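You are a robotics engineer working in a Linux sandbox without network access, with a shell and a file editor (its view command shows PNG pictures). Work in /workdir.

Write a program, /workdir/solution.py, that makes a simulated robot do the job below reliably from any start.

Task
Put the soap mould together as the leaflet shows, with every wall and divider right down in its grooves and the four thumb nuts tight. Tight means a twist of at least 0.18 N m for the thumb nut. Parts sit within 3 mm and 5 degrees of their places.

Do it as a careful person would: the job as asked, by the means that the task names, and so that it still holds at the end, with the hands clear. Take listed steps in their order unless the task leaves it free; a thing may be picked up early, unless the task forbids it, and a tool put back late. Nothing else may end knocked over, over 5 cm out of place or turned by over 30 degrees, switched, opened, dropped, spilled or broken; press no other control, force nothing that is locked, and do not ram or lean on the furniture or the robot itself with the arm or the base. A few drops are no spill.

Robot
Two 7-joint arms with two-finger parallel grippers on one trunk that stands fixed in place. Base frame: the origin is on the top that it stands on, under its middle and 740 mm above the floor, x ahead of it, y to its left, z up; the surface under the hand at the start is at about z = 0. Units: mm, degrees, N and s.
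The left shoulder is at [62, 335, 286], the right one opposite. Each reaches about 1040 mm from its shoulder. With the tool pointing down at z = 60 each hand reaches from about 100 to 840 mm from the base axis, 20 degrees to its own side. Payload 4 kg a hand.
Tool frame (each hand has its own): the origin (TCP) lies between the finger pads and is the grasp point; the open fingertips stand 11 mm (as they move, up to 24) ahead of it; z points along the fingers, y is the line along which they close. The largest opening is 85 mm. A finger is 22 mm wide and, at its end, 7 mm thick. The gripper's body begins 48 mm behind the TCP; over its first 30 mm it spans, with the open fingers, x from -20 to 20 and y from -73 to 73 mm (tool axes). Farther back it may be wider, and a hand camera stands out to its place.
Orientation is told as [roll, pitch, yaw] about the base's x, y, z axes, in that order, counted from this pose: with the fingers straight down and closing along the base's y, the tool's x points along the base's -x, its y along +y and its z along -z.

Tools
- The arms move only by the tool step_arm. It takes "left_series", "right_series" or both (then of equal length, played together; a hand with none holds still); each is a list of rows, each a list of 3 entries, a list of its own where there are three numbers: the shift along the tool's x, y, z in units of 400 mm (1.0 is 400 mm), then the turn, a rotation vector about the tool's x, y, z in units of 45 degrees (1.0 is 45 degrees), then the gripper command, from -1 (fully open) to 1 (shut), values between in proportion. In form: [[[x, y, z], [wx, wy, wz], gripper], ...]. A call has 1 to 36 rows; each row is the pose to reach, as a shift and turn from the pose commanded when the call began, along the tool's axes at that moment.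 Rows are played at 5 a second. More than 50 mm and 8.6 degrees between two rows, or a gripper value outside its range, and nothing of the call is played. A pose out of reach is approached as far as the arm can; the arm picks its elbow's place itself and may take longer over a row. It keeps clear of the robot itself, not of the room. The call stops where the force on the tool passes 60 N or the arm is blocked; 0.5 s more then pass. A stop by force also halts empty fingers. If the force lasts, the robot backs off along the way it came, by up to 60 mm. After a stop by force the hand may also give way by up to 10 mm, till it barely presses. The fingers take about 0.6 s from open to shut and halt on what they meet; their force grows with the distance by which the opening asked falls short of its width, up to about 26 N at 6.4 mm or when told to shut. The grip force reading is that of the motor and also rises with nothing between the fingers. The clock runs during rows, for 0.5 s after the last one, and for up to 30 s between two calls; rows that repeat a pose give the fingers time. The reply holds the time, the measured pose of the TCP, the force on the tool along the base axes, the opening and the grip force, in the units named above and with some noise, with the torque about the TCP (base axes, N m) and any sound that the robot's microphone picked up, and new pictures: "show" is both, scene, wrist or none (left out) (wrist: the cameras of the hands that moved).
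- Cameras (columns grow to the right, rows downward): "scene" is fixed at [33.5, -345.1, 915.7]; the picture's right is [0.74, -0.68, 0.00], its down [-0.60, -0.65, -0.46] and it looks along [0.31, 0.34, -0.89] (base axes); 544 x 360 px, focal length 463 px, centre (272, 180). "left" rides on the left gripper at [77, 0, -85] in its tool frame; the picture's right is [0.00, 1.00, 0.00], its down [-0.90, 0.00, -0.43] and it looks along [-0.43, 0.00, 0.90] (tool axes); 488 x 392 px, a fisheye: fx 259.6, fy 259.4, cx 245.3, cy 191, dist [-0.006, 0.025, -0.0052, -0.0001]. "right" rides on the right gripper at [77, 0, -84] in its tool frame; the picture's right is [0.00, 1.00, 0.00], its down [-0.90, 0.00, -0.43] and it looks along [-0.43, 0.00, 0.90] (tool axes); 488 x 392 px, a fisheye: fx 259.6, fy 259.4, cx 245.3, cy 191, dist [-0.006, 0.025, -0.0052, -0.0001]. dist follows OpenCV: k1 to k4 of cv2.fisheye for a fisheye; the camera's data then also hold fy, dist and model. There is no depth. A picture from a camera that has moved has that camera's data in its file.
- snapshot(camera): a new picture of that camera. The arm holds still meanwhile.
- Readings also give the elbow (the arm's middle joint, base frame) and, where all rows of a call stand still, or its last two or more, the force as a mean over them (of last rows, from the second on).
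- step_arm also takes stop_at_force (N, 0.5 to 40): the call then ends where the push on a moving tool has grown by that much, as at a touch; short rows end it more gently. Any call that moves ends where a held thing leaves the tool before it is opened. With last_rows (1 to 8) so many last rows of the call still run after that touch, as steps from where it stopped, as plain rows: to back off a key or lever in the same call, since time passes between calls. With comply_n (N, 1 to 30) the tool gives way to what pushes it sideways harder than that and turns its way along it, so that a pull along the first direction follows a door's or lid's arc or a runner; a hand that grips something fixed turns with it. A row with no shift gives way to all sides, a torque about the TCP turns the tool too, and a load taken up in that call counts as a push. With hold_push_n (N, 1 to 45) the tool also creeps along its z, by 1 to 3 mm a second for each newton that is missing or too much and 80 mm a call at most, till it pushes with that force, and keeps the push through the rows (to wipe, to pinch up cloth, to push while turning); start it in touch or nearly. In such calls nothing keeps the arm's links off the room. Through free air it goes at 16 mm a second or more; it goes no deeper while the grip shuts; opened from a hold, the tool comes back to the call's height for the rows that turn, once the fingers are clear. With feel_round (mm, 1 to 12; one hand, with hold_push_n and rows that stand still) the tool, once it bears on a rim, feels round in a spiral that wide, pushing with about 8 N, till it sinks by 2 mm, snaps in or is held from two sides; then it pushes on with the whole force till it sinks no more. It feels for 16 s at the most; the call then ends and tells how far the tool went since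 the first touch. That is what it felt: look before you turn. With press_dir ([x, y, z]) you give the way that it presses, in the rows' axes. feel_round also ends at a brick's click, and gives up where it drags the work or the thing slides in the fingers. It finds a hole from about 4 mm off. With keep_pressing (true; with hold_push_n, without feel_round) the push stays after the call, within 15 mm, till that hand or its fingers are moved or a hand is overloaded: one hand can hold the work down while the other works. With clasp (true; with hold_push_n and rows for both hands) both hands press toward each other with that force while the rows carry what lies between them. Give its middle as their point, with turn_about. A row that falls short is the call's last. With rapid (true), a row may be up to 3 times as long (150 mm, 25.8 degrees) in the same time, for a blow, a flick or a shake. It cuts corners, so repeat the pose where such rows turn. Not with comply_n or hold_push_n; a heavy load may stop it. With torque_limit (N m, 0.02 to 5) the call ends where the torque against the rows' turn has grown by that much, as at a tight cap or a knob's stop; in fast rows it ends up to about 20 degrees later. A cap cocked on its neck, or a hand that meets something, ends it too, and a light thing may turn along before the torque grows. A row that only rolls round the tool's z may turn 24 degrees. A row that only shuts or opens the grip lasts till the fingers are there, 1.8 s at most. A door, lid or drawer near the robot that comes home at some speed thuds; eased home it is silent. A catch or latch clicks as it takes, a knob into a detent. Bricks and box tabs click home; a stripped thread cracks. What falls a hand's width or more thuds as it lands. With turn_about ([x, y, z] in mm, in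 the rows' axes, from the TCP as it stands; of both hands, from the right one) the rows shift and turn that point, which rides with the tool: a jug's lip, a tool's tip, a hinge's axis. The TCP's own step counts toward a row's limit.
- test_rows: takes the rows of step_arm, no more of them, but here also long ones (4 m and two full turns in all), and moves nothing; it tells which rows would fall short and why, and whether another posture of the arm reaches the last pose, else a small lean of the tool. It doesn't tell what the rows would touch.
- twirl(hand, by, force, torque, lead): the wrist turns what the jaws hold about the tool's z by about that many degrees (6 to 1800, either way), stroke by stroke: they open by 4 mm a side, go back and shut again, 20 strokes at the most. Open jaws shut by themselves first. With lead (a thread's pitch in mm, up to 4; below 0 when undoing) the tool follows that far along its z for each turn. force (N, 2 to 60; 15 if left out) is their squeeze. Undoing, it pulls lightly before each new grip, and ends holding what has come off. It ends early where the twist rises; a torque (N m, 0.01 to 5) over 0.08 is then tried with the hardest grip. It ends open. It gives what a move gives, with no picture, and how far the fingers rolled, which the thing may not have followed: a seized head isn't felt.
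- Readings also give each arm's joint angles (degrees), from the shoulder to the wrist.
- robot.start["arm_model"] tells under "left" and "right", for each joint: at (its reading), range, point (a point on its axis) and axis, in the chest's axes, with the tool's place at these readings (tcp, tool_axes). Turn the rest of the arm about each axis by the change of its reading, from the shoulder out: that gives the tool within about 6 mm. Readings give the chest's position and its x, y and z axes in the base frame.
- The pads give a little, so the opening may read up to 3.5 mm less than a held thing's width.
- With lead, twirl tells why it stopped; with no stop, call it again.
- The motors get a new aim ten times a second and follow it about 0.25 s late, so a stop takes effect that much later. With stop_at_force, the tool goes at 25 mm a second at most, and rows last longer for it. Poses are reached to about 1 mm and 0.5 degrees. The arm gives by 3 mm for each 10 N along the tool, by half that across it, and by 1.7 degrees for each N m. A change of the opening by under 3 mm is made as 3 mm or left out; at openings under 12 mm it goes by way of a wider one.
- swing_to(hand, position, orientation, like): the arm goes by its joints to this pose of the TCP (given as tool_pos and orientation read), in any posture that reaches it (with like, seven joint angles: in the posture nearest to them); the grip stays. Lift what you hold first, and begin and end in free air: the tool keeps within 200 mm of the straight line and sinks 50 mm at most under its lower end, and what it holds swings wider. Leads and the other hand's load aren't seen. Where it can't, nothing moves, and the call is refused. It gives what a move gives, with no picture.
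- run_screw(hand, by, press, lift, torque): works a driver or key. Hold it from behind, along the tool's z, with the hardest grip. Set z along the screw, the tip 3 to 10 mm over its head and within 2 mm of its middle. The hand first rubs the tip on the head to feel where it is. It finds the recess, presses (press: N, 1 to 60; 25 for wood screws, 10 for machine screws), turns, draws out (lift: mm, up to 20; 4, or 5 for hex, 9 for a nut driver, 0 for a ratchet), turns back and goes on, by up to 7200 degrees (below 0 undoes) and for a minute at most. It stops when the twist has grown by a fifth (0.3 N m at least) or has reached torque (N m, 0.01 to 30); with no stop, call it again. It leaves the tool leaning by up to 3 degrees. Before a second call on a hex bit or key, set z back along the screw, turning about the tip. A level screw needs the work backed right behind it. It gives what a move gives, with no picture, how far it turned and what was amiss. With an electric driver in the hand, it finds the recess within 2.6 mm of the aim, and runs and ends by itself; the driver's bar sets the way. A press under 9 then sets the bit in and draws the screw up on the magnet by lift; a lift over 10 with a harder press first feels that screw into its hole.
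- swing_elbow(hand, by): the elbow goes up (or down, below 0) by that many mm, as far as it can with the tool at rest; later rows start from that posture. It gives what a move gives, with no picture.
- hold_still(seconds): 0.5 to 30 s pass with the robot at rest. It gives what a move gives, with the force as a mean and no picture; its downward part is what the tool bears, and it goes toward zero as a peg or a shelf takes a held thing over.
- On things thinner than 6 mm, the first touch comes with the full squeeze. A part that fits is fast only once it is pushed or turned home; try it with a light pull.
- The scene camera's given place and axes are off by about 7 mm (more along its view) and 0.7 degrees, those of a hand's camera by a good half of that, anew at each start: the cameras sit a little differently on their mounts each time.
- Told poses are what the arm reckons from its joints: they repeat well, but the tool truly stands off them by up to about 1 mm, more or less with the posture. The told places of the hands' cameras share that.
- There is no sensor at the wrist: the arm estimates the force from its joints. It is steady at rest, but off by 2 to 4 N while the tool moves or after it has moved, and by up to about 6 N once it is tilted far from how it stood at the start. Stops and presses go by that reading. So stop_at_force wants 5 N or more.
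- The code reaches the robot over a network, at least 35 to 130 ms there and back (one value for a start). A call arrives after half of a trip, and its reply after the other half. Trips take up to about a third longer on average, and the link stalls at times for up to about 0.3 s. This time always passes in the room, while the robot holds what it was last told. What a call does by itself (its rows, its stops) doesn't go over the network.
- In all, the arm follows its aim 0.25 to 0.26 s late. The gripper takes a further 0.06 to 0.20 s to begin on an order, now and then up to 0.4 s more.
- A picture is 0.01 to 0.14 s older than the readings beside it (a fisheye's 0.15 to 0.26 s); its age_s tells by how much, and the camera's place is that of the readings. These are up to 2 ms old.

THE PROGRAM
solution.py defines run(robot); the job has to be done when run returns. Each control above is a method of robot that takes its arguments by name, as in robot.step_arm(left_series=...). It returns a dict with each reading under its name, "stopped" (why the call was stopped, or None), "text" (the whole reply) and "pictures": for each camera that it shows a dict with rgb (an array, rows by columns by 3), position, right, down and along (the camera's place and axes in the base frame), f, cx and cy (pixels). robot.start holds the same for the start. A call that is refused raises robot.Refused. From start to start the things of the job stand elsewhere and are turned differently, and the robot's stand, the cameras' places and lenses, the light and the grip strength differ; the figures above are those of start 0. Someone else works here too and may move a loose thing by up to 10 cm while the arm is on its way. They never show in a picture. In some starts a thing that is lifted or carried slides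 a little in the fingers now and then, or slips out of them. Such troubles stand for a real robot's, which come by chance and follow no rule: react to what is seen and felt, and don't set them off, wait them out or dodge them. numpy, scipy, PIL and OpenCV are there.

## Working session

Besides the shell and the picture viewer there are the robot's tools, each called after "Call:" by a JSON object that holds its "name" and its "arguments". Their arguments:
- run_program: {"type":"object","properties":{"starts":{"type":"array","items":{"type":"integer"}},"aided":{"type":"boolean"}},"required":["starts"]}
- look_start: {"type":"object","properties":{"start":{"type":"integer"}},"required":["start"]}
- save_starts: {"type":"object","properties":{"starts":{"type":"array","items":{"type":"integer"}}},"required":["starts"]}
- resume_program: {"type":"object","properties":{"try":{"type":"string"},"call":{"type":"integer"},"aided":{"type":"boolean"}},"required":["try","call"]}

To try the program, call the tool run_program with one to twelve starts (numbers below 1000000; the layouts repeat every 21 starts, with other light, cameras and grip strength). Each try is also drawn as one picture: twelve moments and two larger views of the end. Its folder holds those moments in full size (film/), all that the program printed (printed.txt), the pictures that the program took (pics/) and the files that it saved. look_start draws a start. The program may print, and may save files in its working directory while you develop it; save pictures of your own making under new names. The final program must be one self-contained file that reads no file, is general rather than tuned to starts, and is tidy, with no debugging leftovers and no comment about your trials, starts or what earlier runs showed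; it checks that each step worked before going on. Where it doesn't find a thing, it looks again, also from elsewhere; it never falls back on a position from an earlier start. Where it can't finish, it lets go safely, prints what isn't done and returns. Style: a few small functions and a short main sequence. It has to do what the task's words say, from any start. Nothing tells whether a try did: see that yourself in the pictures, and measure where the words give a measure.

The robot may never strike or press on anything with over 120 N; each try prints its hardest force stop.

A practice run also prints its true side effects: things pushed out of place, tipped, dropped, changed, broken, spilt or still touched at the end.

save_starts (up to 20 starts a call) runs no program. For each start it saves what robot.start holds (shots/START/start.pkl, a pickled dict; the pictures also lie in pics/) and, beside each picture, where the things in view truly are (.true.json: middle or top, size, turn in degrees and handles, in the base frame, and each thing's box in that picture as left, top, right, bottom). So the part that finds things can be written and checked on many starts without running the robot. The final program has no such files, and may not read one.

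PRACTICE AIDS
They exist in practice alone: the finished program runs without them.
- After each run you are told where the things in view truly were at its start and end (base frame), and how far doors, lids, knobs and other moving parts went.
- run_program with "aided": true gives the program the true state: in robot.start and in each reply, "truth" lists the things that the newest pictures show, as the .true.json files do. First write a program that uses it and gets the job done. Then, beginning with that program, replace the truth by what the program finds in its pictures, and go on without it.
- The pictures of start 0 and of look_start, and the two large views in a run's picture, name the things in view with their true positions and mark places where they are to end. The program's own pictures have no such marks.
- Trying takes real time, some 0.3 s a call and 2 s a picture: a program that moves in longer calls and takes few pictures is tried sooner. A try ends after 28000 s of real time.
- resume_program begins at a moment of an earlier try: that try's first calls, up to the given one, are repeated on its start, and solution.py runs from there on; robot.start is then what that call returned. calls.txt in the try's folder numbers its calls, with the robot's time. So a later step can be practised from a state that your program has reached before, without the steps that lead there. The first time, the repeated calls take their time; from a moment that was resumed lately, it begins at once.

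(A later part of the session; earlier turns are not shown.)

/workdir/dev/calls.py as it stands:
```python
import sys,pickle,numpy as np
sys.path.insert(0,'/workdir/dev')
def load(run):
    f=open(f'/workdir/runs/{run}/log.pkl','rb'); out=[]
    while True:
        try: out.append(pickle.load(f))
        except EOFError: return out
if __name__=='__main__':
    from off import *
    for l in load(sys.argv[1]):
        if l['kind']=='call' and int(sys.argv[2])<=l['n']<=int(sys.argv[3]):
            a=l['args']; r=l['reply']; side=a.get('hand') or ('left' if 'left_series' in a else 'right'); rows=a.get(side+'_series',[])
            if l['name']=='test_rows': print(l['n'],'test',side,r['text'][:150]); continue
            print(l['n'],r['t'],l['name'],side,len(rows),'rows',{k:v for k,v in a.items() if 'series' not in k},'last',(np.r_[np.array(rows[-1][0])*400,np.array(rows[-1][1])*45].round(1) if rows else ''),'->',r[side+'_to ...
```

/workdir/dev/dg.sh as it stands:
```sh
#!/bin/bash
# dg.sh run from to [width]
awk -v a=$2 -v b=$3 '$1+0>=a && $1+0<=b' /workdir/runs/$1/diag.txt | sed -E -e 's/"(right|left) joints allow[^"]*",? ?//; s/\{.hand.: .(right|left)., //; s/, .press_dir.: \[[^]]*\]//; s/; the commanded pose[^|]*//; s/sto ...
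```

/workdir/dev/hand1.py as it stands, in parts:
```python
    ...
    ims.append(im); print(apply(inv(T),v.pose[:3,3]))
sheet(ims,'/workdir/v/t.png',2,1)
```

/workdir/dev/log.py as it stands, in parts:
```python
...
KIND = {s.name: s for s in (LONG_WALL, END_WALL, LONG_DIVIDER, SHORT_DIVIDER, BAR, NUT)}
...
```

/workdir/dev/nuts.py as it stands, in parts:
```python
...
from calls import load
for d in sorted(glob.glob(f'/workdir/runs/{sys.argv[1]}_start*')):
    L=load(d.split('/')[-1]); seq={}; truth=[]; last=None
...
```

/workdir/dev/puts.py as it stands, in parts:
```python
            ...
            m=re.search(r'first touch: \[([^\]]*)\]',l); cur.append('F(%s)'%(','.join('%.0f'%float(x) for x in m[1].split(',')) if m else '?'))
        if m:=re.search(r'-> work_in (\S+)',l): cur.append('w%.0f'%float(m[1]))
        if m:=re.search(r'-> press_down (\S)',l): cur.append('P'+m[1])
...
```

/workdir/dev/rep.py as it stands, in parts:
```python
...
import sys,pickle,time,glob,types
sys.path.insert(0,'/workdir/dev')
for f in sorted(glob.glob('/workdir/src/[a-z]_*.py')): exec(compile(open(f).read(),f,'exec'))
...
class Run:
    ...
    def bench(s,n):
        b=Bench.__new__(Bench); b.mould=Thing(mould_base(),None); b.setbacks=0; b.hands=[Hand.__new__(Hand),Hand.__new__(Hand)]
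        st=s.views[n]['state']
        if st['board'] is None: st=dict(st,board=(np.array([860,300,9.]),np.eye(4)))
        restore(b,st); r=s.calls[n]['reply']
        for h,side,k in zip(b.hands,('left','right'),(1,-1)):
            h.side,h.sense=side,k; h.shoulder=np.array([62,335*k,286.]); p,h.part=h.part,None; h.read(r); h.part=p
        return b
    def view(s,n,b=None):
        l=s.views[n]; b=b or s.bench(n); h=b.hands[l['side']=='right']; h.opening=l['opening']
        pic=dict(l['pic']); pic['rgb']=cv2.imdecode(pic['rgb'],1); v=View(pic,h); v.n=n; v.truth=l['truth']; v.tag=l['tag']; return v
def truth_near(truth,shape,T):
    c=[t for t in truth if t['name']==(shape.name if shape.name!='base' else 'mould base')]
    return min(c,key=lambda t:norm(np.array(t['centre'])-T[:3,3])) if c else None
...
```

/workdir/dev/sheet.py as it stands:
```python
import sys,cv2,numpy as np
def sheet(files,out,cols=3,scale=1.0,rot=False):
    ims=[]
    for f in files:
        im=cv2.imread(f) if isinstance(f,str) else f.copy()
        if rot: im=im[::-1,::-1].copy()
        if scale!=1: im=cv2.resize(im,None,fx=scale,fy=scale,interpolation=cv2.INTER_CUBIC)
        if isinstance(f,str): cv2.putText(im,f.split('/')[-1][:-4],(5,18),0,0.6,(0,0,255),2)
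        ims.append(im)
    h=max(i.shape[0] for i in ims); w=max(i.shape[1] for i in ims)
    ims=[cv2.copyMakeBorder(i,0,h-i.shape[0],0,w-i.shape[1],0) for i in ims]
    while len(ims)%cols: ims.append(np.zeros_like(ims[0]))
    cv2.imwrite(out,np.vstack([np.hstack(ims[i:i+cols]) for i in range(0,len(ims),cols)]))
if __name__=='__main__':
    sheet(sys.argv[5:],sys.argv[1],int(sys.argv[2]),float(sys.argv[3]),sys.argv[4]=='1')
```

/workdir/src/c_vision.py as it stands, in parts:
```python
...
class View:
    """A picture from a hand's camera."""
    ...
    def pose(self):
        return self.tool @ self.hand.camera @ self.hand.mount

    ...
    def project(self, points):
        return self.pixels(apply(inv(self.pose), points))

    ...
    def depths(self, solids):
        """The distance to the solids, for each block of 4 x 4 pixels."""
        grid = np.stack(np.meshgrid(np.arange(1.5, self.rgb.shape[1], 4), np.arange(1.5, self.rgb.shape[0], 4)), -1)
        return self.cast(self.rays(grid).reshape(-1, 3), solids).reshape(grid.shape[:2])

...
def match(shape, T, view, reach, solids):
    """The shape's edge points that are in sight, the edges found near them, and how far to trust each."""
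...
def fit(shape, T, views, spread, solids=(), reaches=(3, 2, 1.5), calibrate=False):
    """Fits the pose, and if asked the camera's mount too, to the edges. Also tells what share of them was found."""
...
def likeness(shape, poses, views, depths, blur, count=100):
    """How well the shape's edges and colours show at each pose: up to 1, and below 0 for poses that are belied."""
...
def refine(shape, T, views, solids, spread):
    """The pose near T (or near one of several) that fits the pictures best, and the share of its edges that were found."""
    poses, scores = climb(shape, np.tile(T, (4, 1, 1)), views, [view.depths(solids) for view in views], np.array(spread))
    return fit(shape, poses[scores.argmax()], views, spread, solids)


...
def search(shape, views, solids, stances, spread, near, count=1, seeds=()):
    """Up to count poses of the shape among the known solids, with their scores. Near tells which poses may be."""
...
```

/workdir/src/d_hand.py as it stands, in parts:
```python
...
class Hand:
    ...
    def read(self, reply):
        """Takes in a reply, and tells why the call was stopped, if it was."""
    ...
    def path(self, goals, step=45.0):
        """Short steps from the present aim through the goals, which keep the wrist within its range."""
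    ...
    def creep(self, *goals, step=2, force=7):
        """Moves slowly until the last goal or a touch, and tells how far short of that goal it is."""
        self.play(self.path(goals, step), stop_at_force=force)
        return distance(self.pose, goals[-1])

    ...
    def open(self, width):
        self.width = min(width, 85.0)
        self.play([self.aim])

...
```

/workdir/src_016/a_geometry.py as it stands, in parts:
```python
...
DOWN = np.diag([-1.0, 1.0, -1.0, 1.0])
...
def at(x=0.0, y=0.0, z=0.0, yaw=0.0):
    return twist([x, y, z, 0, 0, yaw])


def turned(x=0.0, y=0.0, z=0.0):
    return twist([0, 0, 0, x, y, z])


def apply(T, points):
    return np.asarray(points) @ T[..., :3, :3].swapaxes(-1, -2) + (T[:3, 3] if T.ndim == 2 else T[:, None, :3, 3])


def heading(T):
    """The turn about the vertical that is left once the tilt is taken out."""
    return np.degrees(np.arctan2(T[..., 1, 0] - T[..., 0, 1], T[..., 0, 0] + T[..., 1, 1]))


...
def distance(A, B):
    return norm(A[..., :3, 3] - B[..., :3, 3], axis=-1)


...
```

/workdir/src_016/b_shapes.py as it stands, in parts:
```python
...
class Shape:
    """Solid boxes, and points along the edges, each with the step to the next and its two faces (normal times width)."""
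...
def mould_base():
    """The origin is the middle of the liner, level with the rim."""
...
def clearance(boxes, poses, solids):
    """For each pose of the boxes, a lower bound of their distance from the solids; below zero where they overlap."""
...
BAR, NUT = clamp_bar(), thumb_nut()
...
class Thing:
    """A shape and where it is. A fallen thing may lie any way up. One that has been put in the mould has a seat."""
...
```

```bash
cd /workdir; python3 dev/nuts.py 019 | cut -c1-420; python3 dev/puts.py 019; grep "MISHAP" runs/019_start*/diag.txt | grep -v "not tight" | cut -c10-130
```

```text
019_start110
    r600 r600 r600 [-137 z92] l217T l2T [-50 z91]
    r600 r600 r600 [-65 z92] l397T l22T [-81 z91]
    r600 r600 r600 [98 z92] l474T l2T [-30 z91]
    l600 l600 l600 [-53 z92] l468T l12T [-143 z91]
019_start113
    r600 r600 r600 [-79 z92] l346T l260T [-90 z91]
    r600 r600 r600 [-53 z92] l424S l17T l22T [158 z91]
    r600 r600 r600 [83 z92] l381T l46T [75 z91]
    l600 l600 l600 [-97 z92] l438S l2T l11T [113 z91]
019_start114
    r600 r600 r600 [-97 z92]
    r600 r600 r600 [58 z92]
    r600 r600 r600 [97 z92]
    l600 l600 l600 l600 l600 l600 [-7 z91] l600 l600 l600 l600 l600 l600 [-8 z91] l600 l600 l600 l600 l600 l600 [-9 z91] l600 l600 l600 l600 l600 l600 [-9 z91] l600 l600 l600 l600 l600 l600 [-8 z91] l600 l600 l600 l600 l600 l600 [-11 z91] l600 l600 l600 l600 l600 l600 [-5 z91] l600 l600 l600 l600 l600 l600 [-8 z91] l600 l600 l600 l600 l600 l600 [-7 z91] l600 l600 l600 l600 l600 l600 [-8 z91] l600 l600 l600 l600 l600 
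019_start115
    r600 r600 r600 [114 z92] r321S r48T r2T [88 z91]
    r600 r600 r600 [-84 z92] r354T r21T [-90 z91]
    r600 r600 r600 [-126 z92] l484T l2T [102 z91]
    l600 l600 l600 [-98 z92] l438T l2T [120 z91]
019_start116
    r600 r600 r600 [-82 z92] l267T l54T [-58 z91]
    r600 r600 r600 [-52 z92] l361T l1T [-81 z91]
    r600 r600 r600 [-22 z92] l393T l12T [-84 z91]
    l600 l600 l600 [77 z92] l484T l2T [-62 z91]
019_start117
    r600 r600 r600 [-96 z92] l448T l44T [150 z91]
    r600 r600 r600 [-53 z92] l472T l1T [164 z91]
    r600 r600 r600 [-96 z92] l350T l1T [-112 z91]
    l600 l600 l600 [-52 z92] l365T l22T [-64 z91]
019_start118
    r600 r600 r600 [-96 z92] l436T l17T [167 z91]
    r600 r600 r600 [-108 z92] l312T l12T [-71 z91]
    r600 r600 r600 [-112 z92] l345T l2T [-124 z91]
    l600 l600 l600 [-7 z92] l519T l2T [180 z91]
019_start119
    r600 r600 r600 [113 z92] l352T l10T [83 z91]
    r600 r600 r600 [9 z92] l356T l1T [-20 z91]
    r600 r600 r600 [-117 z92] l474T l2T [104 z91] [107 z91]
    l600 l600 l600 [-53 z92] l403T l2T [-101 z91]
110 LWl t4 t4 F(-1,1,-1) w3 z1 | LWl t1 w0 z0 | EWl t6 t6 F(-1,2,-6) w0 z1 | EWl t0 w0 z0 | LDl t0 w0 z1[3,0] | SDl t4 t3 w3 S t2 S t1 S t2 ! | SDl t-6 t-7 w3 S t2 S t2 S t1 ! | SDl t-3 t-9 w0 S t1 z2 t22 PT z-1[2,0] | SDl t0 w0 z2 | SDr t8 t3 w2 z2 PT z1 | CBr t0 w0 z1 | CBr w0 z2 | TNr t-1 w1 z1 z1 z-3 | TNr t-2 w-1 z2 z2 z-4 | TNr t12 t12 F(1,-2,-7) w-2 z2 z1 z-3 | TNr t2 w2 z1 ! | TNl t-1 w0 z1 z0 z-4
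113 LWl t3 t3 F(0,1,-4) w-1 z0 | LWl t0 w0 z1 | EWl t6 t6 F(-1,1,-6) w0 z1 | EWl t17 t10 F(2,1,-5) F(-1,1,0) F(0,0,-1) w1 z2 | LDl t6 t6 w6 z2 t22 t23 PT z0 | SDl t-1 w0 z0 | SDr t0 w0 z2 | SDr t0 w0 z1 | CBr t1 w2 z0 | CBr t4 t4 w3 z0 | TNr t-1 w1 z1 z1 z-4 | TNr t-1 w0 z1 z1 z-4 | TNr t-1 w1 z1 z1 z-4 | TNr t2 w0 z1 ! | TNl t10 t10 F(1,1,-8) F(0,0,0) w1 z1 z1 z-5
114 LWl t0 w0 z1 | LWl t0 w0 z0 | EWl t0 w0 z1 | EWl t6 t6 F(0,0,-6) w0 z1 | LDl t0 w0 z0 | SDl t1 w0 z1 | SDr t0 w0 z0 | SDr t0 w0 z5[-2,0] PT z2 | CBr t0 w0 z0 | CBr w0 z-1 | TNr t0 w0 z0 z0 z-5 | TNr t-1 w0 z1 z1 z-4 | TNr t3 w1 z0 z0 z-4 | TNl w-6 z-10 z-10 z-9
115 LWl t0 w0 z1 | LWl t0 w0 z0 | EWl t0 w0 z0 | EWl t6 t0 w0 z1 | LDl t0 w0 z0 | SDl t1 w0 z0 | SDl t0 w0 z0 | SDl t0 w0 z0 | CBr t0 w0 z0 | CBr t0 w0 z0 | TNr t4 w1 z1 z0 z-5 | TNr t-1 w0 z0 z1 z-5 | TNr t-1 t-1 F(-1,-2,-1) w0 z0 z0 z-4 | TNr t1 w2 z1 z0 z-5
116 LWl t0 w0 z0 | LWl t0 w0 z1 | EWl t6 t6 F(0,1,-6) w0 z1 | EWl t11 t10 F(0,1,-2) F(0,-1,0) w8 S t9 S t9 S t9 ! | EWl t10 t9 F(-2,2,-9) w0 S t9 z3 t32 t32 PT z3 | LDl t0 w0 z1 | SDl t4 t4 w4 S t2 S t3 S t1 ! | SDl t-6 t-10 w0 z1 | SDl t0 w0 z1 | SDl t0 w0 z1 | CBl t-1 w-1 z0 | CBr t0 w0 z2 PT z1 | TNr t0 w0 z1 z0 z-4 | TNr t1 w1 z1 z1 z-4 | TNr t-1 w0 z1 z1 z-4 | TNl t2 w0 z0 z0 z-5
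117 LWl t0 w0 z1 | LWl t0 w0 z0 | EWl t0 w0 z1 | EWl t5 t0 w0 z0 | LDl t0 w0 z0 | SDl t0 w0 z1 | SDr t0 w0 z0[2,0] | SDr t0 w0 z1 | CBr t0 w0 z0 | CBr t0 w0 z0 | TNr t-1 w1 z2 z1 z-5 | TNr t-1 w1 z1 z1 z-4 | TNr t6 w0 z0 z0 z-4 | TNl t0 w0 z1 z1 z-4
118 LWl t3 t3 F(-1,-2,-3) w0 z1 | LWl t17 t14 t14 F(-4,-1,0) w13 ! | LWl t16 w0 z4[2,-1] t37 t33 t37 t33 PF z4[2,-1] ! | LWl t0 w0 z1 | EWl t0 w0 z1[-2,0] | EWl t6 t6 F(-1,2,-6) w0 z1 | LDl t0 w0 z1 | SDl t0 w0 z1 | SDr t0 w0 z0 | SDr t0 w0 z1 | CBr t2 t2 w2 z1 | CBr t0 w0 z1 | TNr t-1 w0 z1 z-1 z-5 | TNr t2 F(-1,-1,-1) w1 z1 z0 z-4 | TNr t-1 w0 z0 z0 z-4 | TNl t1 w1 z1 z1 z-4
119 LWl t0 w0 z0 | LWl t0 w0 z0 | EWl t6 t6 F(1,1,-6) w0 z1 | EWl t0 w0 z1 | LDl t0 w0 z0 | SDl t0 w0 z1 | SDl t0 w0 z1 | SDl t-1 w0 z0 | CBr t0 w0 z1 | CBr t1 w0 z0 | TNr t5 w1 z1 z-1 z-5 | TNr t0 w0 z1 z1 z-4 | TNr t-1 w0 z1 z1 z-4 | TNl t-1 w0 z1 z1 z-4
start110/diag.txt:  41   85.7      MISHAP in calibrate the pictures of the base do not agree
start110/diag.txt: 274  538.8      MISHAP in misfit a long wall does not stay upright
start110/diag.txt: 328  633.8      MISHAP in misfit a long wall does not stay upright
start110/diag.txt: 609 1335.2        MISHAP in pick the thumb nut does not show clearly
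start110/diag.txt: 695 1597.2      MISHAP in install the thumb nut is not right down
start113/diag.txt: 476 1215.4      MISHAP in install the thumb nut is not right down
start115/diag.txt: 263  446.2      MISHAP in pick the clamp bar slipped out of the fingers
start116/diag.txt: 176  336.1      MISHAP in misfit a long wall does not stay upright
start116/diag.txt: 305  548.4      MISHAP in misfit a long wall does not stay upright
start118/diag.txt:  92  222.5      MISHAP in put the left hand did not get where it should
start118/diag.txt: 125  274.7    MISHAP in install the long wall is not right down
start118/diag.txt: 323  609.3      MISHAP in pick the clamp bar slipped out of the fingers
start118/diag.txt: 336  626.5      MISHAP in relocate the clamp bar is not where it was
start118/diag.txt: 443  927.0        MISHAP in relocate the thumb nut is not where it was
```

View /workdir/runs/019_start110/film.png

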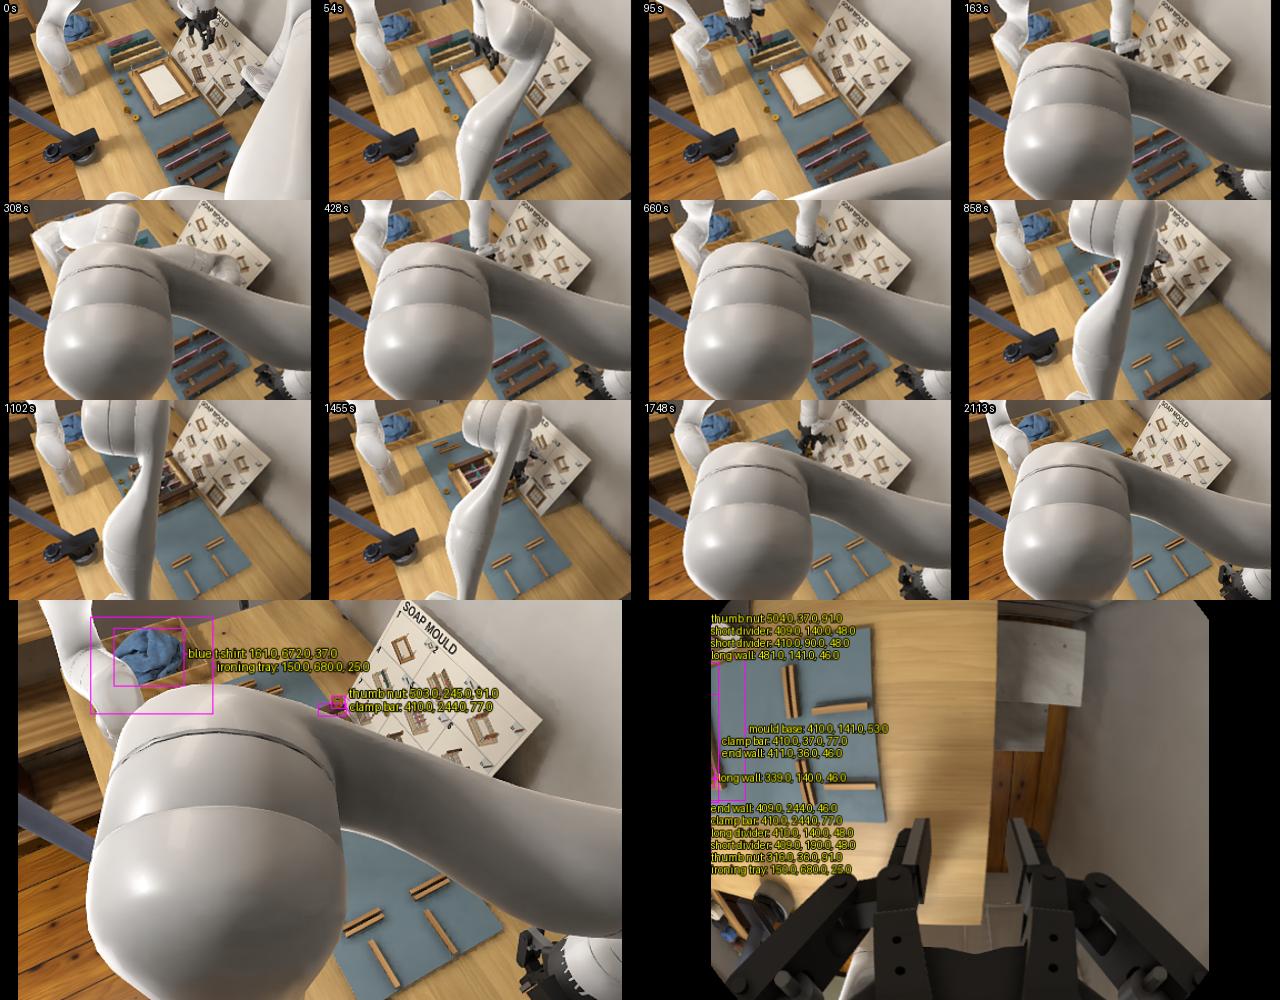

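```bash
cd /workdir && grep -n "install thumb\|tighten" runs/019_start114/diag.txt | head -6 | cut -c1-100; dev/dg.sh 019_start114 24 42 260 | grep "thumb"; n=$(grep "install thumb nut 1" runs/019_start114/diag.txt | head -1 | awk '{print $1}'); dev/dg.sh 019_start114 $n $((n+50)) 200
```

```text
213: 312  530.9    install thumb nut 4 setbacks 0
244: 356  730.4    install thumb nut 3 setbacks 0
278: 405  931.7    install thumb nut 2 setbacks 0
310: 450 1133.1    install thumb nut 1 setbacks 0
348: 508 1221.4  tighten [  94.  104.   70. -165.    0.]
363: 537 1537.4    MISHAP in tighten the thumb nut is not tight
 41 79.5 -> search thumb nut [5, 7] [ 251.6 46.8 17. -139.4 3.3] 0.68 [231.7 161.6 16.6 79.4 11.7] 0.68 [221.9 254.1 11. -91.9 50. ] 0.55 [208.1 91.3 10.5 95.4 87.4] 0.48 cpu 13.2
 450 1133.1 mould [448, 450] q 0.88 moved [-0.1 0. -0. ] T[ 0.2 0.2 -0. ] dyaw -0 tilt 0
 450 1133.1 -> refine thumb nut [448, 450] q 0.94 moved [-0.1 -0.6 -4.2 0.4 -0.7 -0. ] T[ 0.6 0.1 -0.8] dyaw 0 tilt 0
 450 1133.1 -> misfit [-0.1 -0.6 -4.2 0.4 -0.7 -0. ]
 450 1133.1 start_nut 1
 450 1133.1 install thumb nut 1 setbacks 0
 450 1133.1 pick thumb nut [208.1 91.3 10.5 95.4 87.4] fallen
 451 1133.1 -> choose_pick right grip [-15.7 0. 11.6 0. -60. 0. ] roll -115 tilt 27
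 455 1142.3 -> refine thumb nut [453, 455] q 0.80 moved [-2.6 -0.7 0.3 -0. 3.6 -8.8] T[ 4.7 0.3 -0.1] dyaw 0 tilt 90
 455 1142.3 -> relocate [208.5 90.8 12.6 4.3 90. ] T[4.5 0.2 0.4] dyaw 0 tilt 90
 456 1142.3 -> choose_pick right grip [-15.7 0. 11.6 0. -60. 0. ] roll -115 tilt 30
 459 1148.6 -> grasp width 26.0 off [-0.1 0. 0.4 0. -0.1 0. ]
 461 1150.9 set_down right
 464 1159.5 let go at [ -54.5 -267.2 -8.5 -23.7 14.8] F [-4.4, -2.4, 4.2] w 26.0
 467 1162.5 -> set_down [ 350.6 -132.8 18.5 -24.3 14.8]
 467 1162.5 pick thumb nut [ 350.6 -132.8 18.5 -24.3 14.8] fallen
 469 1168.5 -> choose_pick left grip [ 0. 0. 17.7 0. 0. 0. ] roll -35 tilt 15
 473 1175.6 -> refine thumb nut [471, 473] q 0.92 moved [ 0.3 -0.7 -5.6 -1.7 12.9 -15. ] T[-0.3 0.5 3.9] dyaw 0 tilt 180
 473 1175.6 -> relocate [ 349.3 -131.5 13.1 140.7 1.9] T[-0.3 0.5 3.9] dyaw 0 tilt 180
 474 1175.6 -> choose_pick left grip [ 0. 0. 20.7 0. 0. 0. ] roll -38 tilt 2
 478 1181.4 -> refine thumb nut [476, 478] q 0.89 moved [ 0.2 -0.1 -0.6 0.3 0.6 7.1] T[-0.2 0.3 4.5] dyaw 0 tilt 180
 478 1181.4 -> relocate [ 349.2 -131.3 12.5 162.8 1.3] T[-0.2 0.3 4.5] dyaw 0 tilt 180
 479 1181.4 -> choose_pick left grip [ 0. 0. 20.7 0. 0. 0. ] roll -45 tilt 1
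 482 1187.7 -> grasp width 26.8 off [ 0.2 0. -0.4 0. 0.1 0. ]
 485 1189.8 put left [ 94. 104. 70. -165. 0.] roll -32
 487 1193.2 mould [487] q 0.89 moved [-0.1 -0.5 0.2] T[ 0.3 0.6 -0. ] dyaw -1 tilt 0
 487 1193.2 -> refine thumb nut [487] q 0.87 moved [ 0. 0.3 -0.1 -0.3 0.1 -0. ] T[0.7 0.3 4.3] dyaw 0 tilt 179
 489 1195.3 mould [489] q 0.85 moved [-0.3 -0.1 0. ] T[ 0.6 0.8 -0. ] dyaw -1 tilt 0
 489 1195.3 -> refine thumb nut [489] q 0.89 moved [ 0. 0.3 -0. 0. -0. -0. ] T[0.4 0.9 4.8] dyaw 0 tilt 179
 491 1200.8 -> work_in -5.5
 491 1200.8 let go at [ 94.3 103.9 64.5 -165. 0.2] F [0.9, -2.4, 0.2] w 26.8
 493 1202.7 misfit
 497 1206.7 mould [495, 497] q 0.90 moved [ 0.5 0.5 -0.1] T[ 0.1 0.3 -0. ] dyaw -1 tilt 0
 497 1206.7 -> refine thumb nut [495, 497] q 0.91 moved [ -0.9 0.4 -10. -0.1 -0.5 0. ] T[0.3 0.3 4. ] dyaw 0 tilt 180
 497 1206.7 -> misfit [ -0.9 0.4 -10. -0.1 -0.5 0. ]
 498 1206.7 misfit
```

```bash
cd /workdir && cat > /tmp/nutv.py <<'EOF'
import sys
sys.path.insert(0,'/workdir/dev')
from rep import *
R=Run(sys.argv[1]); ims=[]
for n,p in [(453,(213,91,13)),(455,(213,91,13)),(471,(349,-131,17)),(473,(349,-131,17)),(476,(349,-131,17)),(478,(349,-131,17)),(495,(500,238,91)),(497,(500,238,91)),(448,(313,30,92)),(450,(313,30,92))]:
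    v=R.view(n); c=v.project(np.array([p],float))[0].astype(int); h=40; c=np.clip(c,h,[488-h,392-h])
    im=cv2.resize(v.rgb[c[1]-h:c[1]+h,c[0]-h:c[0]+h,::-1],None,fx=3.2,fy=3.2,interpolation=cv2.INTER_CUBIC); cv2.putText(im,str(n),(5,18),0,0.6,(0,0,255),2); ims.append(im)
cv2.imwrite('/workdir/v/t.png',np.vstack([np.hstack(ims[:5]),np.hstack(ims[5:])]))
EOF
python3 /tmp/nutv.py 019_start114; python3 - <<'EOF'
import glob,json,collections
c=collections.Counter()
for f in glob.glob('/workdir/shots/*/pics/000_*.true.json'):
    for t in json.load(open(f))['things']:
        if t['name']=='thumb nut': c[(int(f.split('/')[3])%21,round(t['tilt']),round(t['centre'][2]))]+=1
print(sorted(k for k in c if k[1]>5))
EOF
```

```text
[(0, 90, 13), (3, 44, 12), (3, 50, 12), (4, 44, 12), (5, 45, 11), (9, 52, 12), (9, 90, 13), (10, 14, 10), (14, 13, 10), (18, 15, 10), (18, 41, 12), (20, 43, 11)]
```

View /workdir/v/t.png

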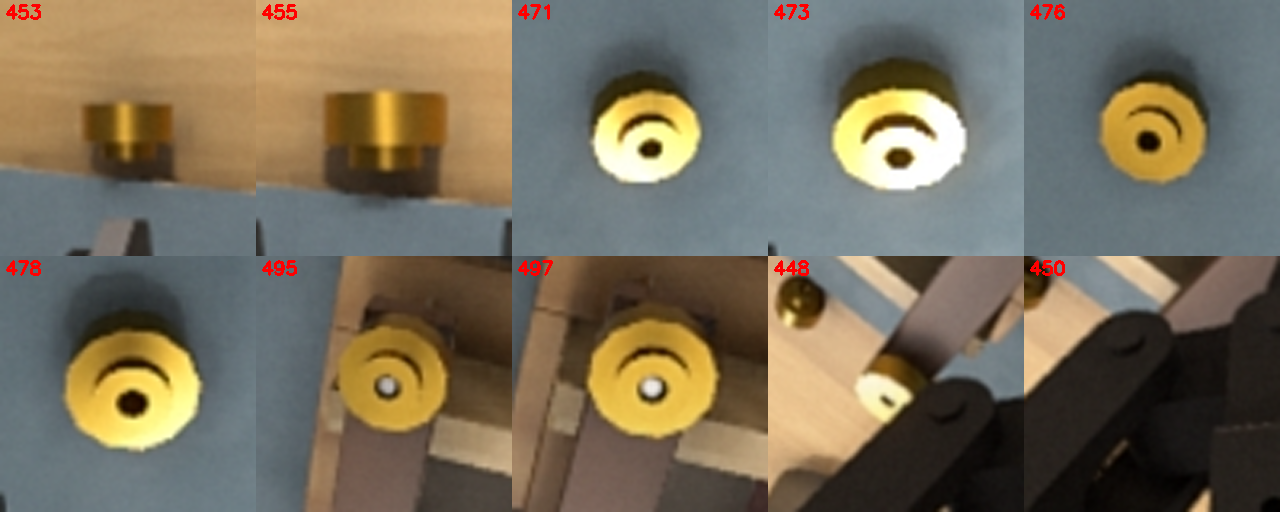

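```bash
cd /workdir && cat > /tmp/nutset.py <<'EOF'
import sys,glob,re
sys.path.insert(0,'/workdir/dev')
from rep import *
data=[]
for d in sorted(glob.glob('/workdir/runs/01[5679]_start*')):
    name=d.split('/')[-1]
    if not os.path.exists(d+'/log.pkl'): continue
    R=Run(name); L=open(d+'/diag.txt').read().split('\n'); pair=None
    for l in L:
        if m:=re.search(r'refine thumb nut \[(\d+), (\d+)\]',l): pair=int(m[1]),int(m[2])
        if '-> relocate' in l and pair and int(l.split()[0])==pair[1]:
            try:
                nxt=min(k for k in R.views if k>pair[1]); b=R.bench(pair[1]); b2=R.bench(nxt)
            except Exception as e: continue
            pos=np.array(re.search(r'relocate \[([^\]]*)\]',l)[1].split(),float)
            t=truth_near(R.views[pair[1]]['truth'],NUT,at(*pos[:3]))
            part=min((p for p in b.parts if p.shape is NUT),key=lambda p:norm(p.pose[:3,3]-pos[:3]))
            views=[R.view(k,R.bench(k)) for k in pair]
            for v in views: v.hand.robot=None
            solids=[(s.shape.name,s.shape.boxes,s.pose) for s in b.solids(part)]
            T,q=refine(NUT,at(*pos[:3]-part.pose[:3,3])@part.pose,views,b.solids(part),(4,4,4,12,14,14))
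            data.append(dict(run=name,n=pair,T=T,true=t,solids=solids,views=[dict(pic=R.views[k]['pic'],tool=v.tool,opening=v.opening,camera=getattr(v.hand,'camera'),mount=v.hand.mount,tint=v.hand.board_tint) for k,v in zip(pair,views)]))
    del R
pickle.dump(data,open('/workdir/dev/nutset.pkl','wb')); print(len(data))
EOF
time python3 /tmp/nutset.py 2>&1 | tail -3
```

```text
129
real	1m26.299s
user	1m23.212s
sys	0m1.867s
```

```bash
cd /workdir && cat > /tmp/nuteval.py <<'EOF'
import sys,glob,re
sys.path.insert(0,'/workdir/dev')
from rep import *
np.set_printoptions(precision=2,suppress=True)
def items():
    for d in pickle.load(open('/workdir/dev/nutset.pkl','rb')):
        views=[]
        for w in d['views']:
            h=types.SimpleNamespace(pose=w['tool'],opening=w['opening'],camera=w['camera'],mount=w['mount'],board_tint=w['tint'])
            pic=dict(w['pic']); pic['rgb']=cv2.imdecode(pic['rgb'],1); views.append(View(pic,h))
        yield d,views,[Thing(Shape(n,boxes=b),T) for n,b,T in d['solids']]
def collar(T,views,solids):
    a=[];
    for v in views:
        p,f,ac,_,st=match(NUT,T,v,2,solids); near=abs(((v.project(apply(T,p))-f)*ac).sum(1))<1.0
        a+=list((st*near)[p[:,2]<-7])
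    return len(a),np.sum(a)
if __name__=='__main__':
  rows=[]
  for d,views,solids in items():
    A,qa=fit(NUT,d['T'],views,(3,3,3,3,3,3),solids); B,qb=fit(NUT,A@at(z=5)@turned(x=180),views,(3,3,3,3,3,3),solids)
    ea,eb=[norm(np.array(d['true']['centre'])-T[:3,3]) for T in (A,B)]
    swapped=eb<ea
    if swapped: A,B,qa,qb,ea,eb=B,A,qb,qa,eb,ea
    la,lb=likeness(NUT,np.array([A,B]),views,[v.depths(solids) for v in views],1.5)
    ca,cb=clearance(NUT.boxes,np.array([A,B]),solids)
    rows.append((round(d['true']['tilt']),d['run'][:3]+d['run'][9:],d['n'][0],'SW' if swapped else '','e %.1f %.1f q %.2f %.2f like %.2f %.2f clear %.1f %.1f collar %d %.0f | %d %.0f'%(ea,eb,qa,qb,la,lb,ca,cb,*collar(A,views,solids),*collar(B,views,solids))))
  rows.sort(); up=[r for r in rows if r[0]<5]
  for r in rows:
    if r[0]>=5: print(*r)
  print(len(up)); 
  for r in sorted(up,key=lambda r:-float(r[-1].split()[-1]))[:8]: print(*r)
  v=np.array([[float(x) for x in r[-1].split() if x[-1].isdigit()] for r in up]); print(v.min(0),v.max(0),sep='\n')
EOF
python3 /tmp/nuteval.py
```

```text
13 019115 323  e 1.6 6.4 q 0.96 0.67 like 0.48 0.37 clear 1.5 1.5 collar 0 0 | 64 3
13 019119 305  e 1.5 6.6 q 0.94 0.67 like 0.48 0.36 clear 1.0 1.2 collar 0 0 | 64 3
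15 01518 312  e 0.6 5.6 q 0.98 0.78 like 0.77 0.65 clear 0.3 0.8 collar 0 0 | 64 7
15 01718 479  e 1.3 6.5 q 0.94 0.72 like 0.75 0.60 clear 1.7 2.2 collar 0 0 | 64 8
40 01718 568  e 1.3 5.9 q 0.97 0.71 like 0.70 0.58 clear 0.7 0.9 collar 0 0 | 64 4
41 0163 444  e 1.5 6.0 q 0.91 0.72 like 0.74 0.63 clear 1.4 1.0 collar 14 1 | 64 15
41 0163 452  e 0.7 5.4 q 0.92 0.74 like 0.80 0.72 clear 0.0 -0.3 collar 2 2 | 64 27
41 0163 459  e 1.4 6.3 q 0.87 0.69 like 0.75 0.61 clear 1.6 1.8 collar 18 12 | 64 16
41 0163 467  e 0.6 5.4 q 0.95 0.74 like 0.83 0.72 clear 0.3 -0.1 collar 4 4 | 64 21
41 0174 454  e 1.3 4.2 q 0.91 0.76 like 0.78 0.68 clear -1.0 -1.1 collar 0 0 | 64 26
41 0174 459  e 1.8 5.7 q 0.93 0.73 like 0.78 0.66 clear -0.5 1.3 collar 2 2 | 64 21
42 01720 442  e 1.1 6.0 q 0.97 0.68 like 0.75 0.61 clear 1.3 1.3 collar 0 0 | 64 2
42 01720 447  e 2.2 3.6 q 0.88 0.58 like 0.76 0.59 clear -0.7 0.4 collar 0 0 | 64 1
42 019110 587  e 2.3 7.1 q 0.97 0.67 like 0.72 0.59 clear 1.9 2.0 collar 0 0 | 64 3
42 019110 592  e 1.3 6.0 q 0.94 0.65 like 0.73 0.59 clear 1.0 0.8 collar 0 0 | 64 5
42 019110 597  e 1.4 5.5 q 0.92 0.63 like 0.66 0.56 clear 0.3 0.3 collar 0 0 | 64 3
42 019110 602  e 0.6 5.4 q 0.96 0.66 like 0.68 0.51 clear 0.1 0.7 collar 0 0 | 64 1
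42 019110 607  e 1.6 5.2 q 0.96 0.67 like 0.73 0.63 clear 0.1 -0.1 collar 0 0 | 64 7
42 019110 613  e 0.8 5.5 q 0.95 0.69 like 0.67 0.56 clear 0.4 0.5 collar 0 0 | 64 2
42 019110 618  e 1.2 5.4 q 0.93 0.66 like 0.71 0.59 clear 0.4 0.5 collar 0 0 | 64 2
42 019110 623  e 2.7 7.5 q 0.87 0.59 like 0.63 0.51 clear 2.0 2.5 collar 0 0 | 64 1
42 019110 628  e 1.4 5.5 q 0.95 0.65 like 0.68 0.58 clear 0.3 0.3 collar 0 0 | 64 3
45 0163 390  e 1.5 5.4 q 0.93 0.75 like 0.75 0.61 clear 0.5 0.1 collar 16 9 | 64 20
45 0163 395  e 0.5 4.6 q 0.94 0.75 like 0.74 0.65 clear -0.9 -1.2 collar 0 0 | 64 18
49 019114 409  e 1.1 5.1 q 0.93 0.76 like 0.80 0.70 clear -0.1 -0.5 collar 0 0 | 64 23
90 0160 595  e 0.5 5.2 q 0.85 0.64 like 0.64 0.51 clear 0.7 0.3 collar 18 15 | 64 15
90 019114 453 SW e 0.5 4.8 q 0.86 0.76 like 0.51 0.43 clear 0.7 0.4 collar 30 24 | 30 10
180 019114 471 SW e 1.1 4.0 q 0.89 0.91 like 0.56 0.64 clear 0.2 -4.1 collar 64 35 | 0 0
180 019114 476 SW e 0.7 4.4 q 0.82 0.89 like 0.76 0.82 clear 0.1 -4.5 collar 64 36 | 0 0
100
0 019116 449  e 1.6 6.6 q 0.88 0.68 like 0.56 0.45 clear 1.2 6.3 collar 0 0 | 64 15
0 01534 305  e 1.6 6.1 q 0.88 0.67 like 0.62 0.50 clear 0.6 5.4 collar 0 0 | 64 14
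0 0161 392  e 0.6 5.6 q 0.85 0.65 like 0.56 0.44 clear 0.3 5.1 collar 0 0 | 64 13
0 01734 359  e 1.8 6.9 q 0.84 0.64 like 0.76 0.62 clear 1.4 6.5 collar 0 0 | 64 12
0 0155 352  e 2.5 7.0 q 0.86 0.64 like 0.65 0.51 clear 1.1 6.4 collar 0 0 | 64 11
0 0161 480  e 0.6 5.7 q 0.84 0.64 like 0.61 0.47 clear 0.3 5.2 collar 0 0 | 64 11
0 01734 315  e 1.5 6.3 q 0.88 0.68 like 0.60 0.48 clear 1.2 6.0 collar 0 0 | 64 11
0 019116 493  e 1.3 6.2 q 0.88 0.64 like 0.59 0.53 clear 0.7 5.6 collar 0 0 | 64 11
[ 0.    3.5   0.51  0.48  0.43  0.32 -7.8  -3.6   0.    0.    0.    0.  ]
[ 5.4   7.6   0.99  0.75  0.91  0.75  2.3   7.1  64.    6.   64.   15.  ]
```

```bash
cd /workdir && cat > /tmp/lat2.py <<'EOF'
import sys,glob,re
sys.path.insert(0,'/workdir/dev')
from rep import *
np.set_printoptions(precision=1,suppress=True)
for d in sorted(glob.glob(f'/workdir/runs/{sys.argv[1]}_start*')):
    name=d.split('/')[-1]; R=Run(name); diag=open(d+'/diag.txt').read().split('\n'); out=[]
    for i,l in enumerate(diag):
        if m:=re.search(r'install (\w+ \w+) \d',l): kind=m[1]
        if ' put ' in l and 'MISHAP' not in l and kind not in('thumb nut','clamp bar'):
            n=int(l.split()[0]); side=l.split('put ')[1].split()[0]; seat=np.array(re.search(r'\[([^\]]*)\]',l)[1].split(),float); seat=at(*seat[:4])
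            vs=[k for k in R.views if k>n]; st=R.views[vs[2]]['state']; grip=st['hands'][side=='right']['grip']; M=st['mould']
            s=KIND[kind]; tr=R.views[vs[1]]['truth']; h=R.bench(vs[1]).hands[side=='right']; P=h.pose@inv(grip)
            t=truth_near(tr,s,P); tm=truth_near(tr,mould_base(),M)
            if t is None or tm is None or distance(at(*t['centre']),P)>10: continue
            e=(np.array(t['centre'])-P[:3,3]-np.array(tm['centre'])+M[:3,3])[:2]@h.pose[:2,:2]
            seen=[np.array(re.search(r'moved \[([^\]]*)\]',x)[1].split(),float) for x in diag[i:i+6] if 'refine '+kind in x]
            res=''.join(re.findall(r'work_in (\S+)',x)[0] for x in diag[i:i+14] if 'work_in' in x)[:4]; nt=sum('stop_at_force' in x for x in diag[i:i+8] if x.split()[0]!=diag[i].split()[0] )
            out.append('%s%s e %.1f %.1f m %.1f yaw %.1f%s'%(''.join(w[0] for w in kind.split()).upper(),side[0],*e,seen[-1][1]*np.sign(grip[1,1]),(heading(grip@DOWN)+90)%180-90,'*' if nt>1 else ''))
    print(name[9:],' | '.join(out)); print('    ',[l[l.index('mounts'):l.index('rss')] for l in diag if 'mounts' in l])
EOF
python3 /tmp/lat2.py 019
```

```text
110 LWl e 0.4 -0.1 m 0.5 yaw 0.3* | LWl e 0.0 0.3 m 0.6 yaw 0.2 | EWl e 0.8 0.7 m 0.6 yaw 0.4* | EWl e -0.3 0.2 m 0.5 yaw 0.3 | LDl e 0.2 1.0 m 0.5 yaw 0.3 | SDl e -1.1 0.2 m 0.4 yaw 0.4* | SDl e 1.3 1.0 m 0.7 yaw 0.3* | SDl e -2.0 1.0 m 0.8 yaw -0.0* | SDl e 0.6 1.1 m 0.4 yaw 0.4 | SDr e -0.5 1.1 m -0.0 yaw -0.2*
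     ['mounts [ 2.1  2.2 -5.4  0.  -0.2  0.2] [-5.   3.9 -2.3 -0.3  0.1 -0.3] ']
113 LWl e 2.2 0.0 m 0.7 yaw -0.1* | LWl e 0.0 -0.4 m 0.6 yaw -0.0 | EWl e -1.2 0.4 m 0.5 yaw -0.1* | EWl e -0.2 0.2 m 0.5 yaw -0.3* | LDl e -0.3 0.7 m 0.5 yaw -0.1* | SDl e -0.0 0.1 m 0.5 yaw -0.1 | SDr e -0.5 0.0 m 0.5 yaw -0.0 | SDr e -1.6 -0.1 m 0.5 yaw -0.1
     ['mounts [ 2.2  0.1  8.8 -0.1  0.  -0.4] [-2.8 -1.7 -1.6 -0.1  0.1  0.1] ']
114 LWl e -0.7 -0.1 m 0.5 yaw 0.2 | LWl e -0.2 -0.0 m -0.1 yaw 0.1 | EWl e 0.4 -0.4 m 0.3 yaw 0.0 | EWl e -0.0 -0.4 m 0.5 yaw 0.0* | LDl e -0.3 -0.1 m 0.5 yaw -0.1 | SDl e -0.5 0.2 m 0.6 yaw -0.2 | SDr e 0.4 0.1 m 0.2 yaw 0.1 | SDr e 0.0 -0.0 m -0.7 yaw 1.0
     ['mounts [-2.3 -2.4  4.3 -0.3 -0.3  0. ] [ 5.7  0.3 -7.1 -0.4  0.  -0. ] ']
115 LWl e 0.2 0.4 m 0.3 yaw 0.2 | LWl e -0.3 0.6 m 0.4 yaw 0.2 | EWl e 0.4 0.0 m 0.3 yaw 0.1 | EWl e 0.4 1.1 m 0.2 yaw 0.1* | LDl e 0.2 -0.5 m 0.2 yaw 0.1 | SDl e -0.7 0.5 m 0.1 yaw 0.2 | SDl e 0.1 -0.1 m 0.2 yaw 0.1 | SDl e -0.2 0.8 m 0.1 yaw 0.1
     ['mounts [-0.2 -1.6  3.4 -0.5 -0.1 -0.3] [ 2.6  1.2  7.9  0.1  0.2 -0.3] ']
116 LWl e 0.9 0.7 m 0.7 yaw 0.0 | LWl e -1.0 -0.0 m -0.1 yaw 0.2 | EWl e 0.3 0.9 m 0.7 yaw 0.1* | EWl e -0.1 0.3 m 0.5 yaw 0.1* | EWl e 0.8 1.0 m 0.6 yaw 0.0* | LDl e -0.6 -0.2 m 0.5 yaw 0.3 | SDl e 0.1 0.6 m 0.4 yaw 0.2* | SDl e -1.2 0.7 m 0.6 yaw 0.0* | SDl e -1.2 0.1 m 0.4 yaw 0.2 | SDl e -1.7 0.9 m 0.5 yaw 0.2
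     ['mounts [ 5.  -1.2 -0.9 -0.1 -0.2  0.2] [-0.9  1.2  3.  -0.   0.4 -0.4] ']
117 LWl e -0.1 0.4 m 0.4 yaw 0.1 | LWl e -0.4 0.8 m -0.9 yaw 0.0 | EWl e -0.3 0.3 m 0.5 yaw -0.1 | EWl e 1.1 0.2 m 0.6 yaw -0.0* | LDl e 0.3 -0.1 m 0.3 yaw 0.0 | SDl e -0.1 0.6 m 1.2 yaw -0.7 | SDr e -0.2 -0.3 m 0.1 yaw 0.2 | SDr e -0.6 -0.1 m 0.2 yaw 0.1
     ['mounts [-2.6  3.   0.6  0.   0.2 -0.1] [ 4.6 -0.2  0.7  0.3 -0.   0.4] ']
118 LWl e 0.1 -0.0 m -0.2 yaw 0.2* | LWl e 2.3 0.0 m 0.3 yaw 0.5 | LWl e 0.3 0.8 m 1.2 yaw 0.2 | EWl e 0.3 0.6 m 0.9 yaw 0.3 | EWl e -0.6 1.2 m 0.9 yaw 0.3* | LDl e 0.2 -0.2 m 0.8 yaw 0.3 | SDl e -0.2 0.5 m 0.7 yaw 0.3 | SDr e 0.0 0.2 m 0.0 yaw -0.4 | SDr e -0.2 1.0 m 0.0 yaw -0.3
     ['mounts [ 0.4  3.7  1.3 -0.  -0.  -0. ] [ 2.3  1.   1.4  0.1  0.4 -0.3] ']
119 LWl e -0.1 0.5 m 0.5 yaw 0.1 | LWl e 0.8 0.2 m 0.4 yaw 0.0 | EWl e -0.1 -0.1 m 0.4 yaw 0.0* | EWl e 0.4 -0.6 m 0.5 yaw 0.3 | LDl e 0.3 0.2 m 0.4 yaw 0.1 | SDl e -0.8 -0.3 m 0.3 yaw 0.2 | SDl e -0.8 -0.3 m 0.4 yaw 0.1 | SDl e -0.6 -0.4 m 0.5 yaw 0.0
     ['mounts [ 1.5  0.3  5.3  0.   0.3 -0.4] [-2.2  1.7  6.1 -0.4 -0.1 -0.2] ']
```

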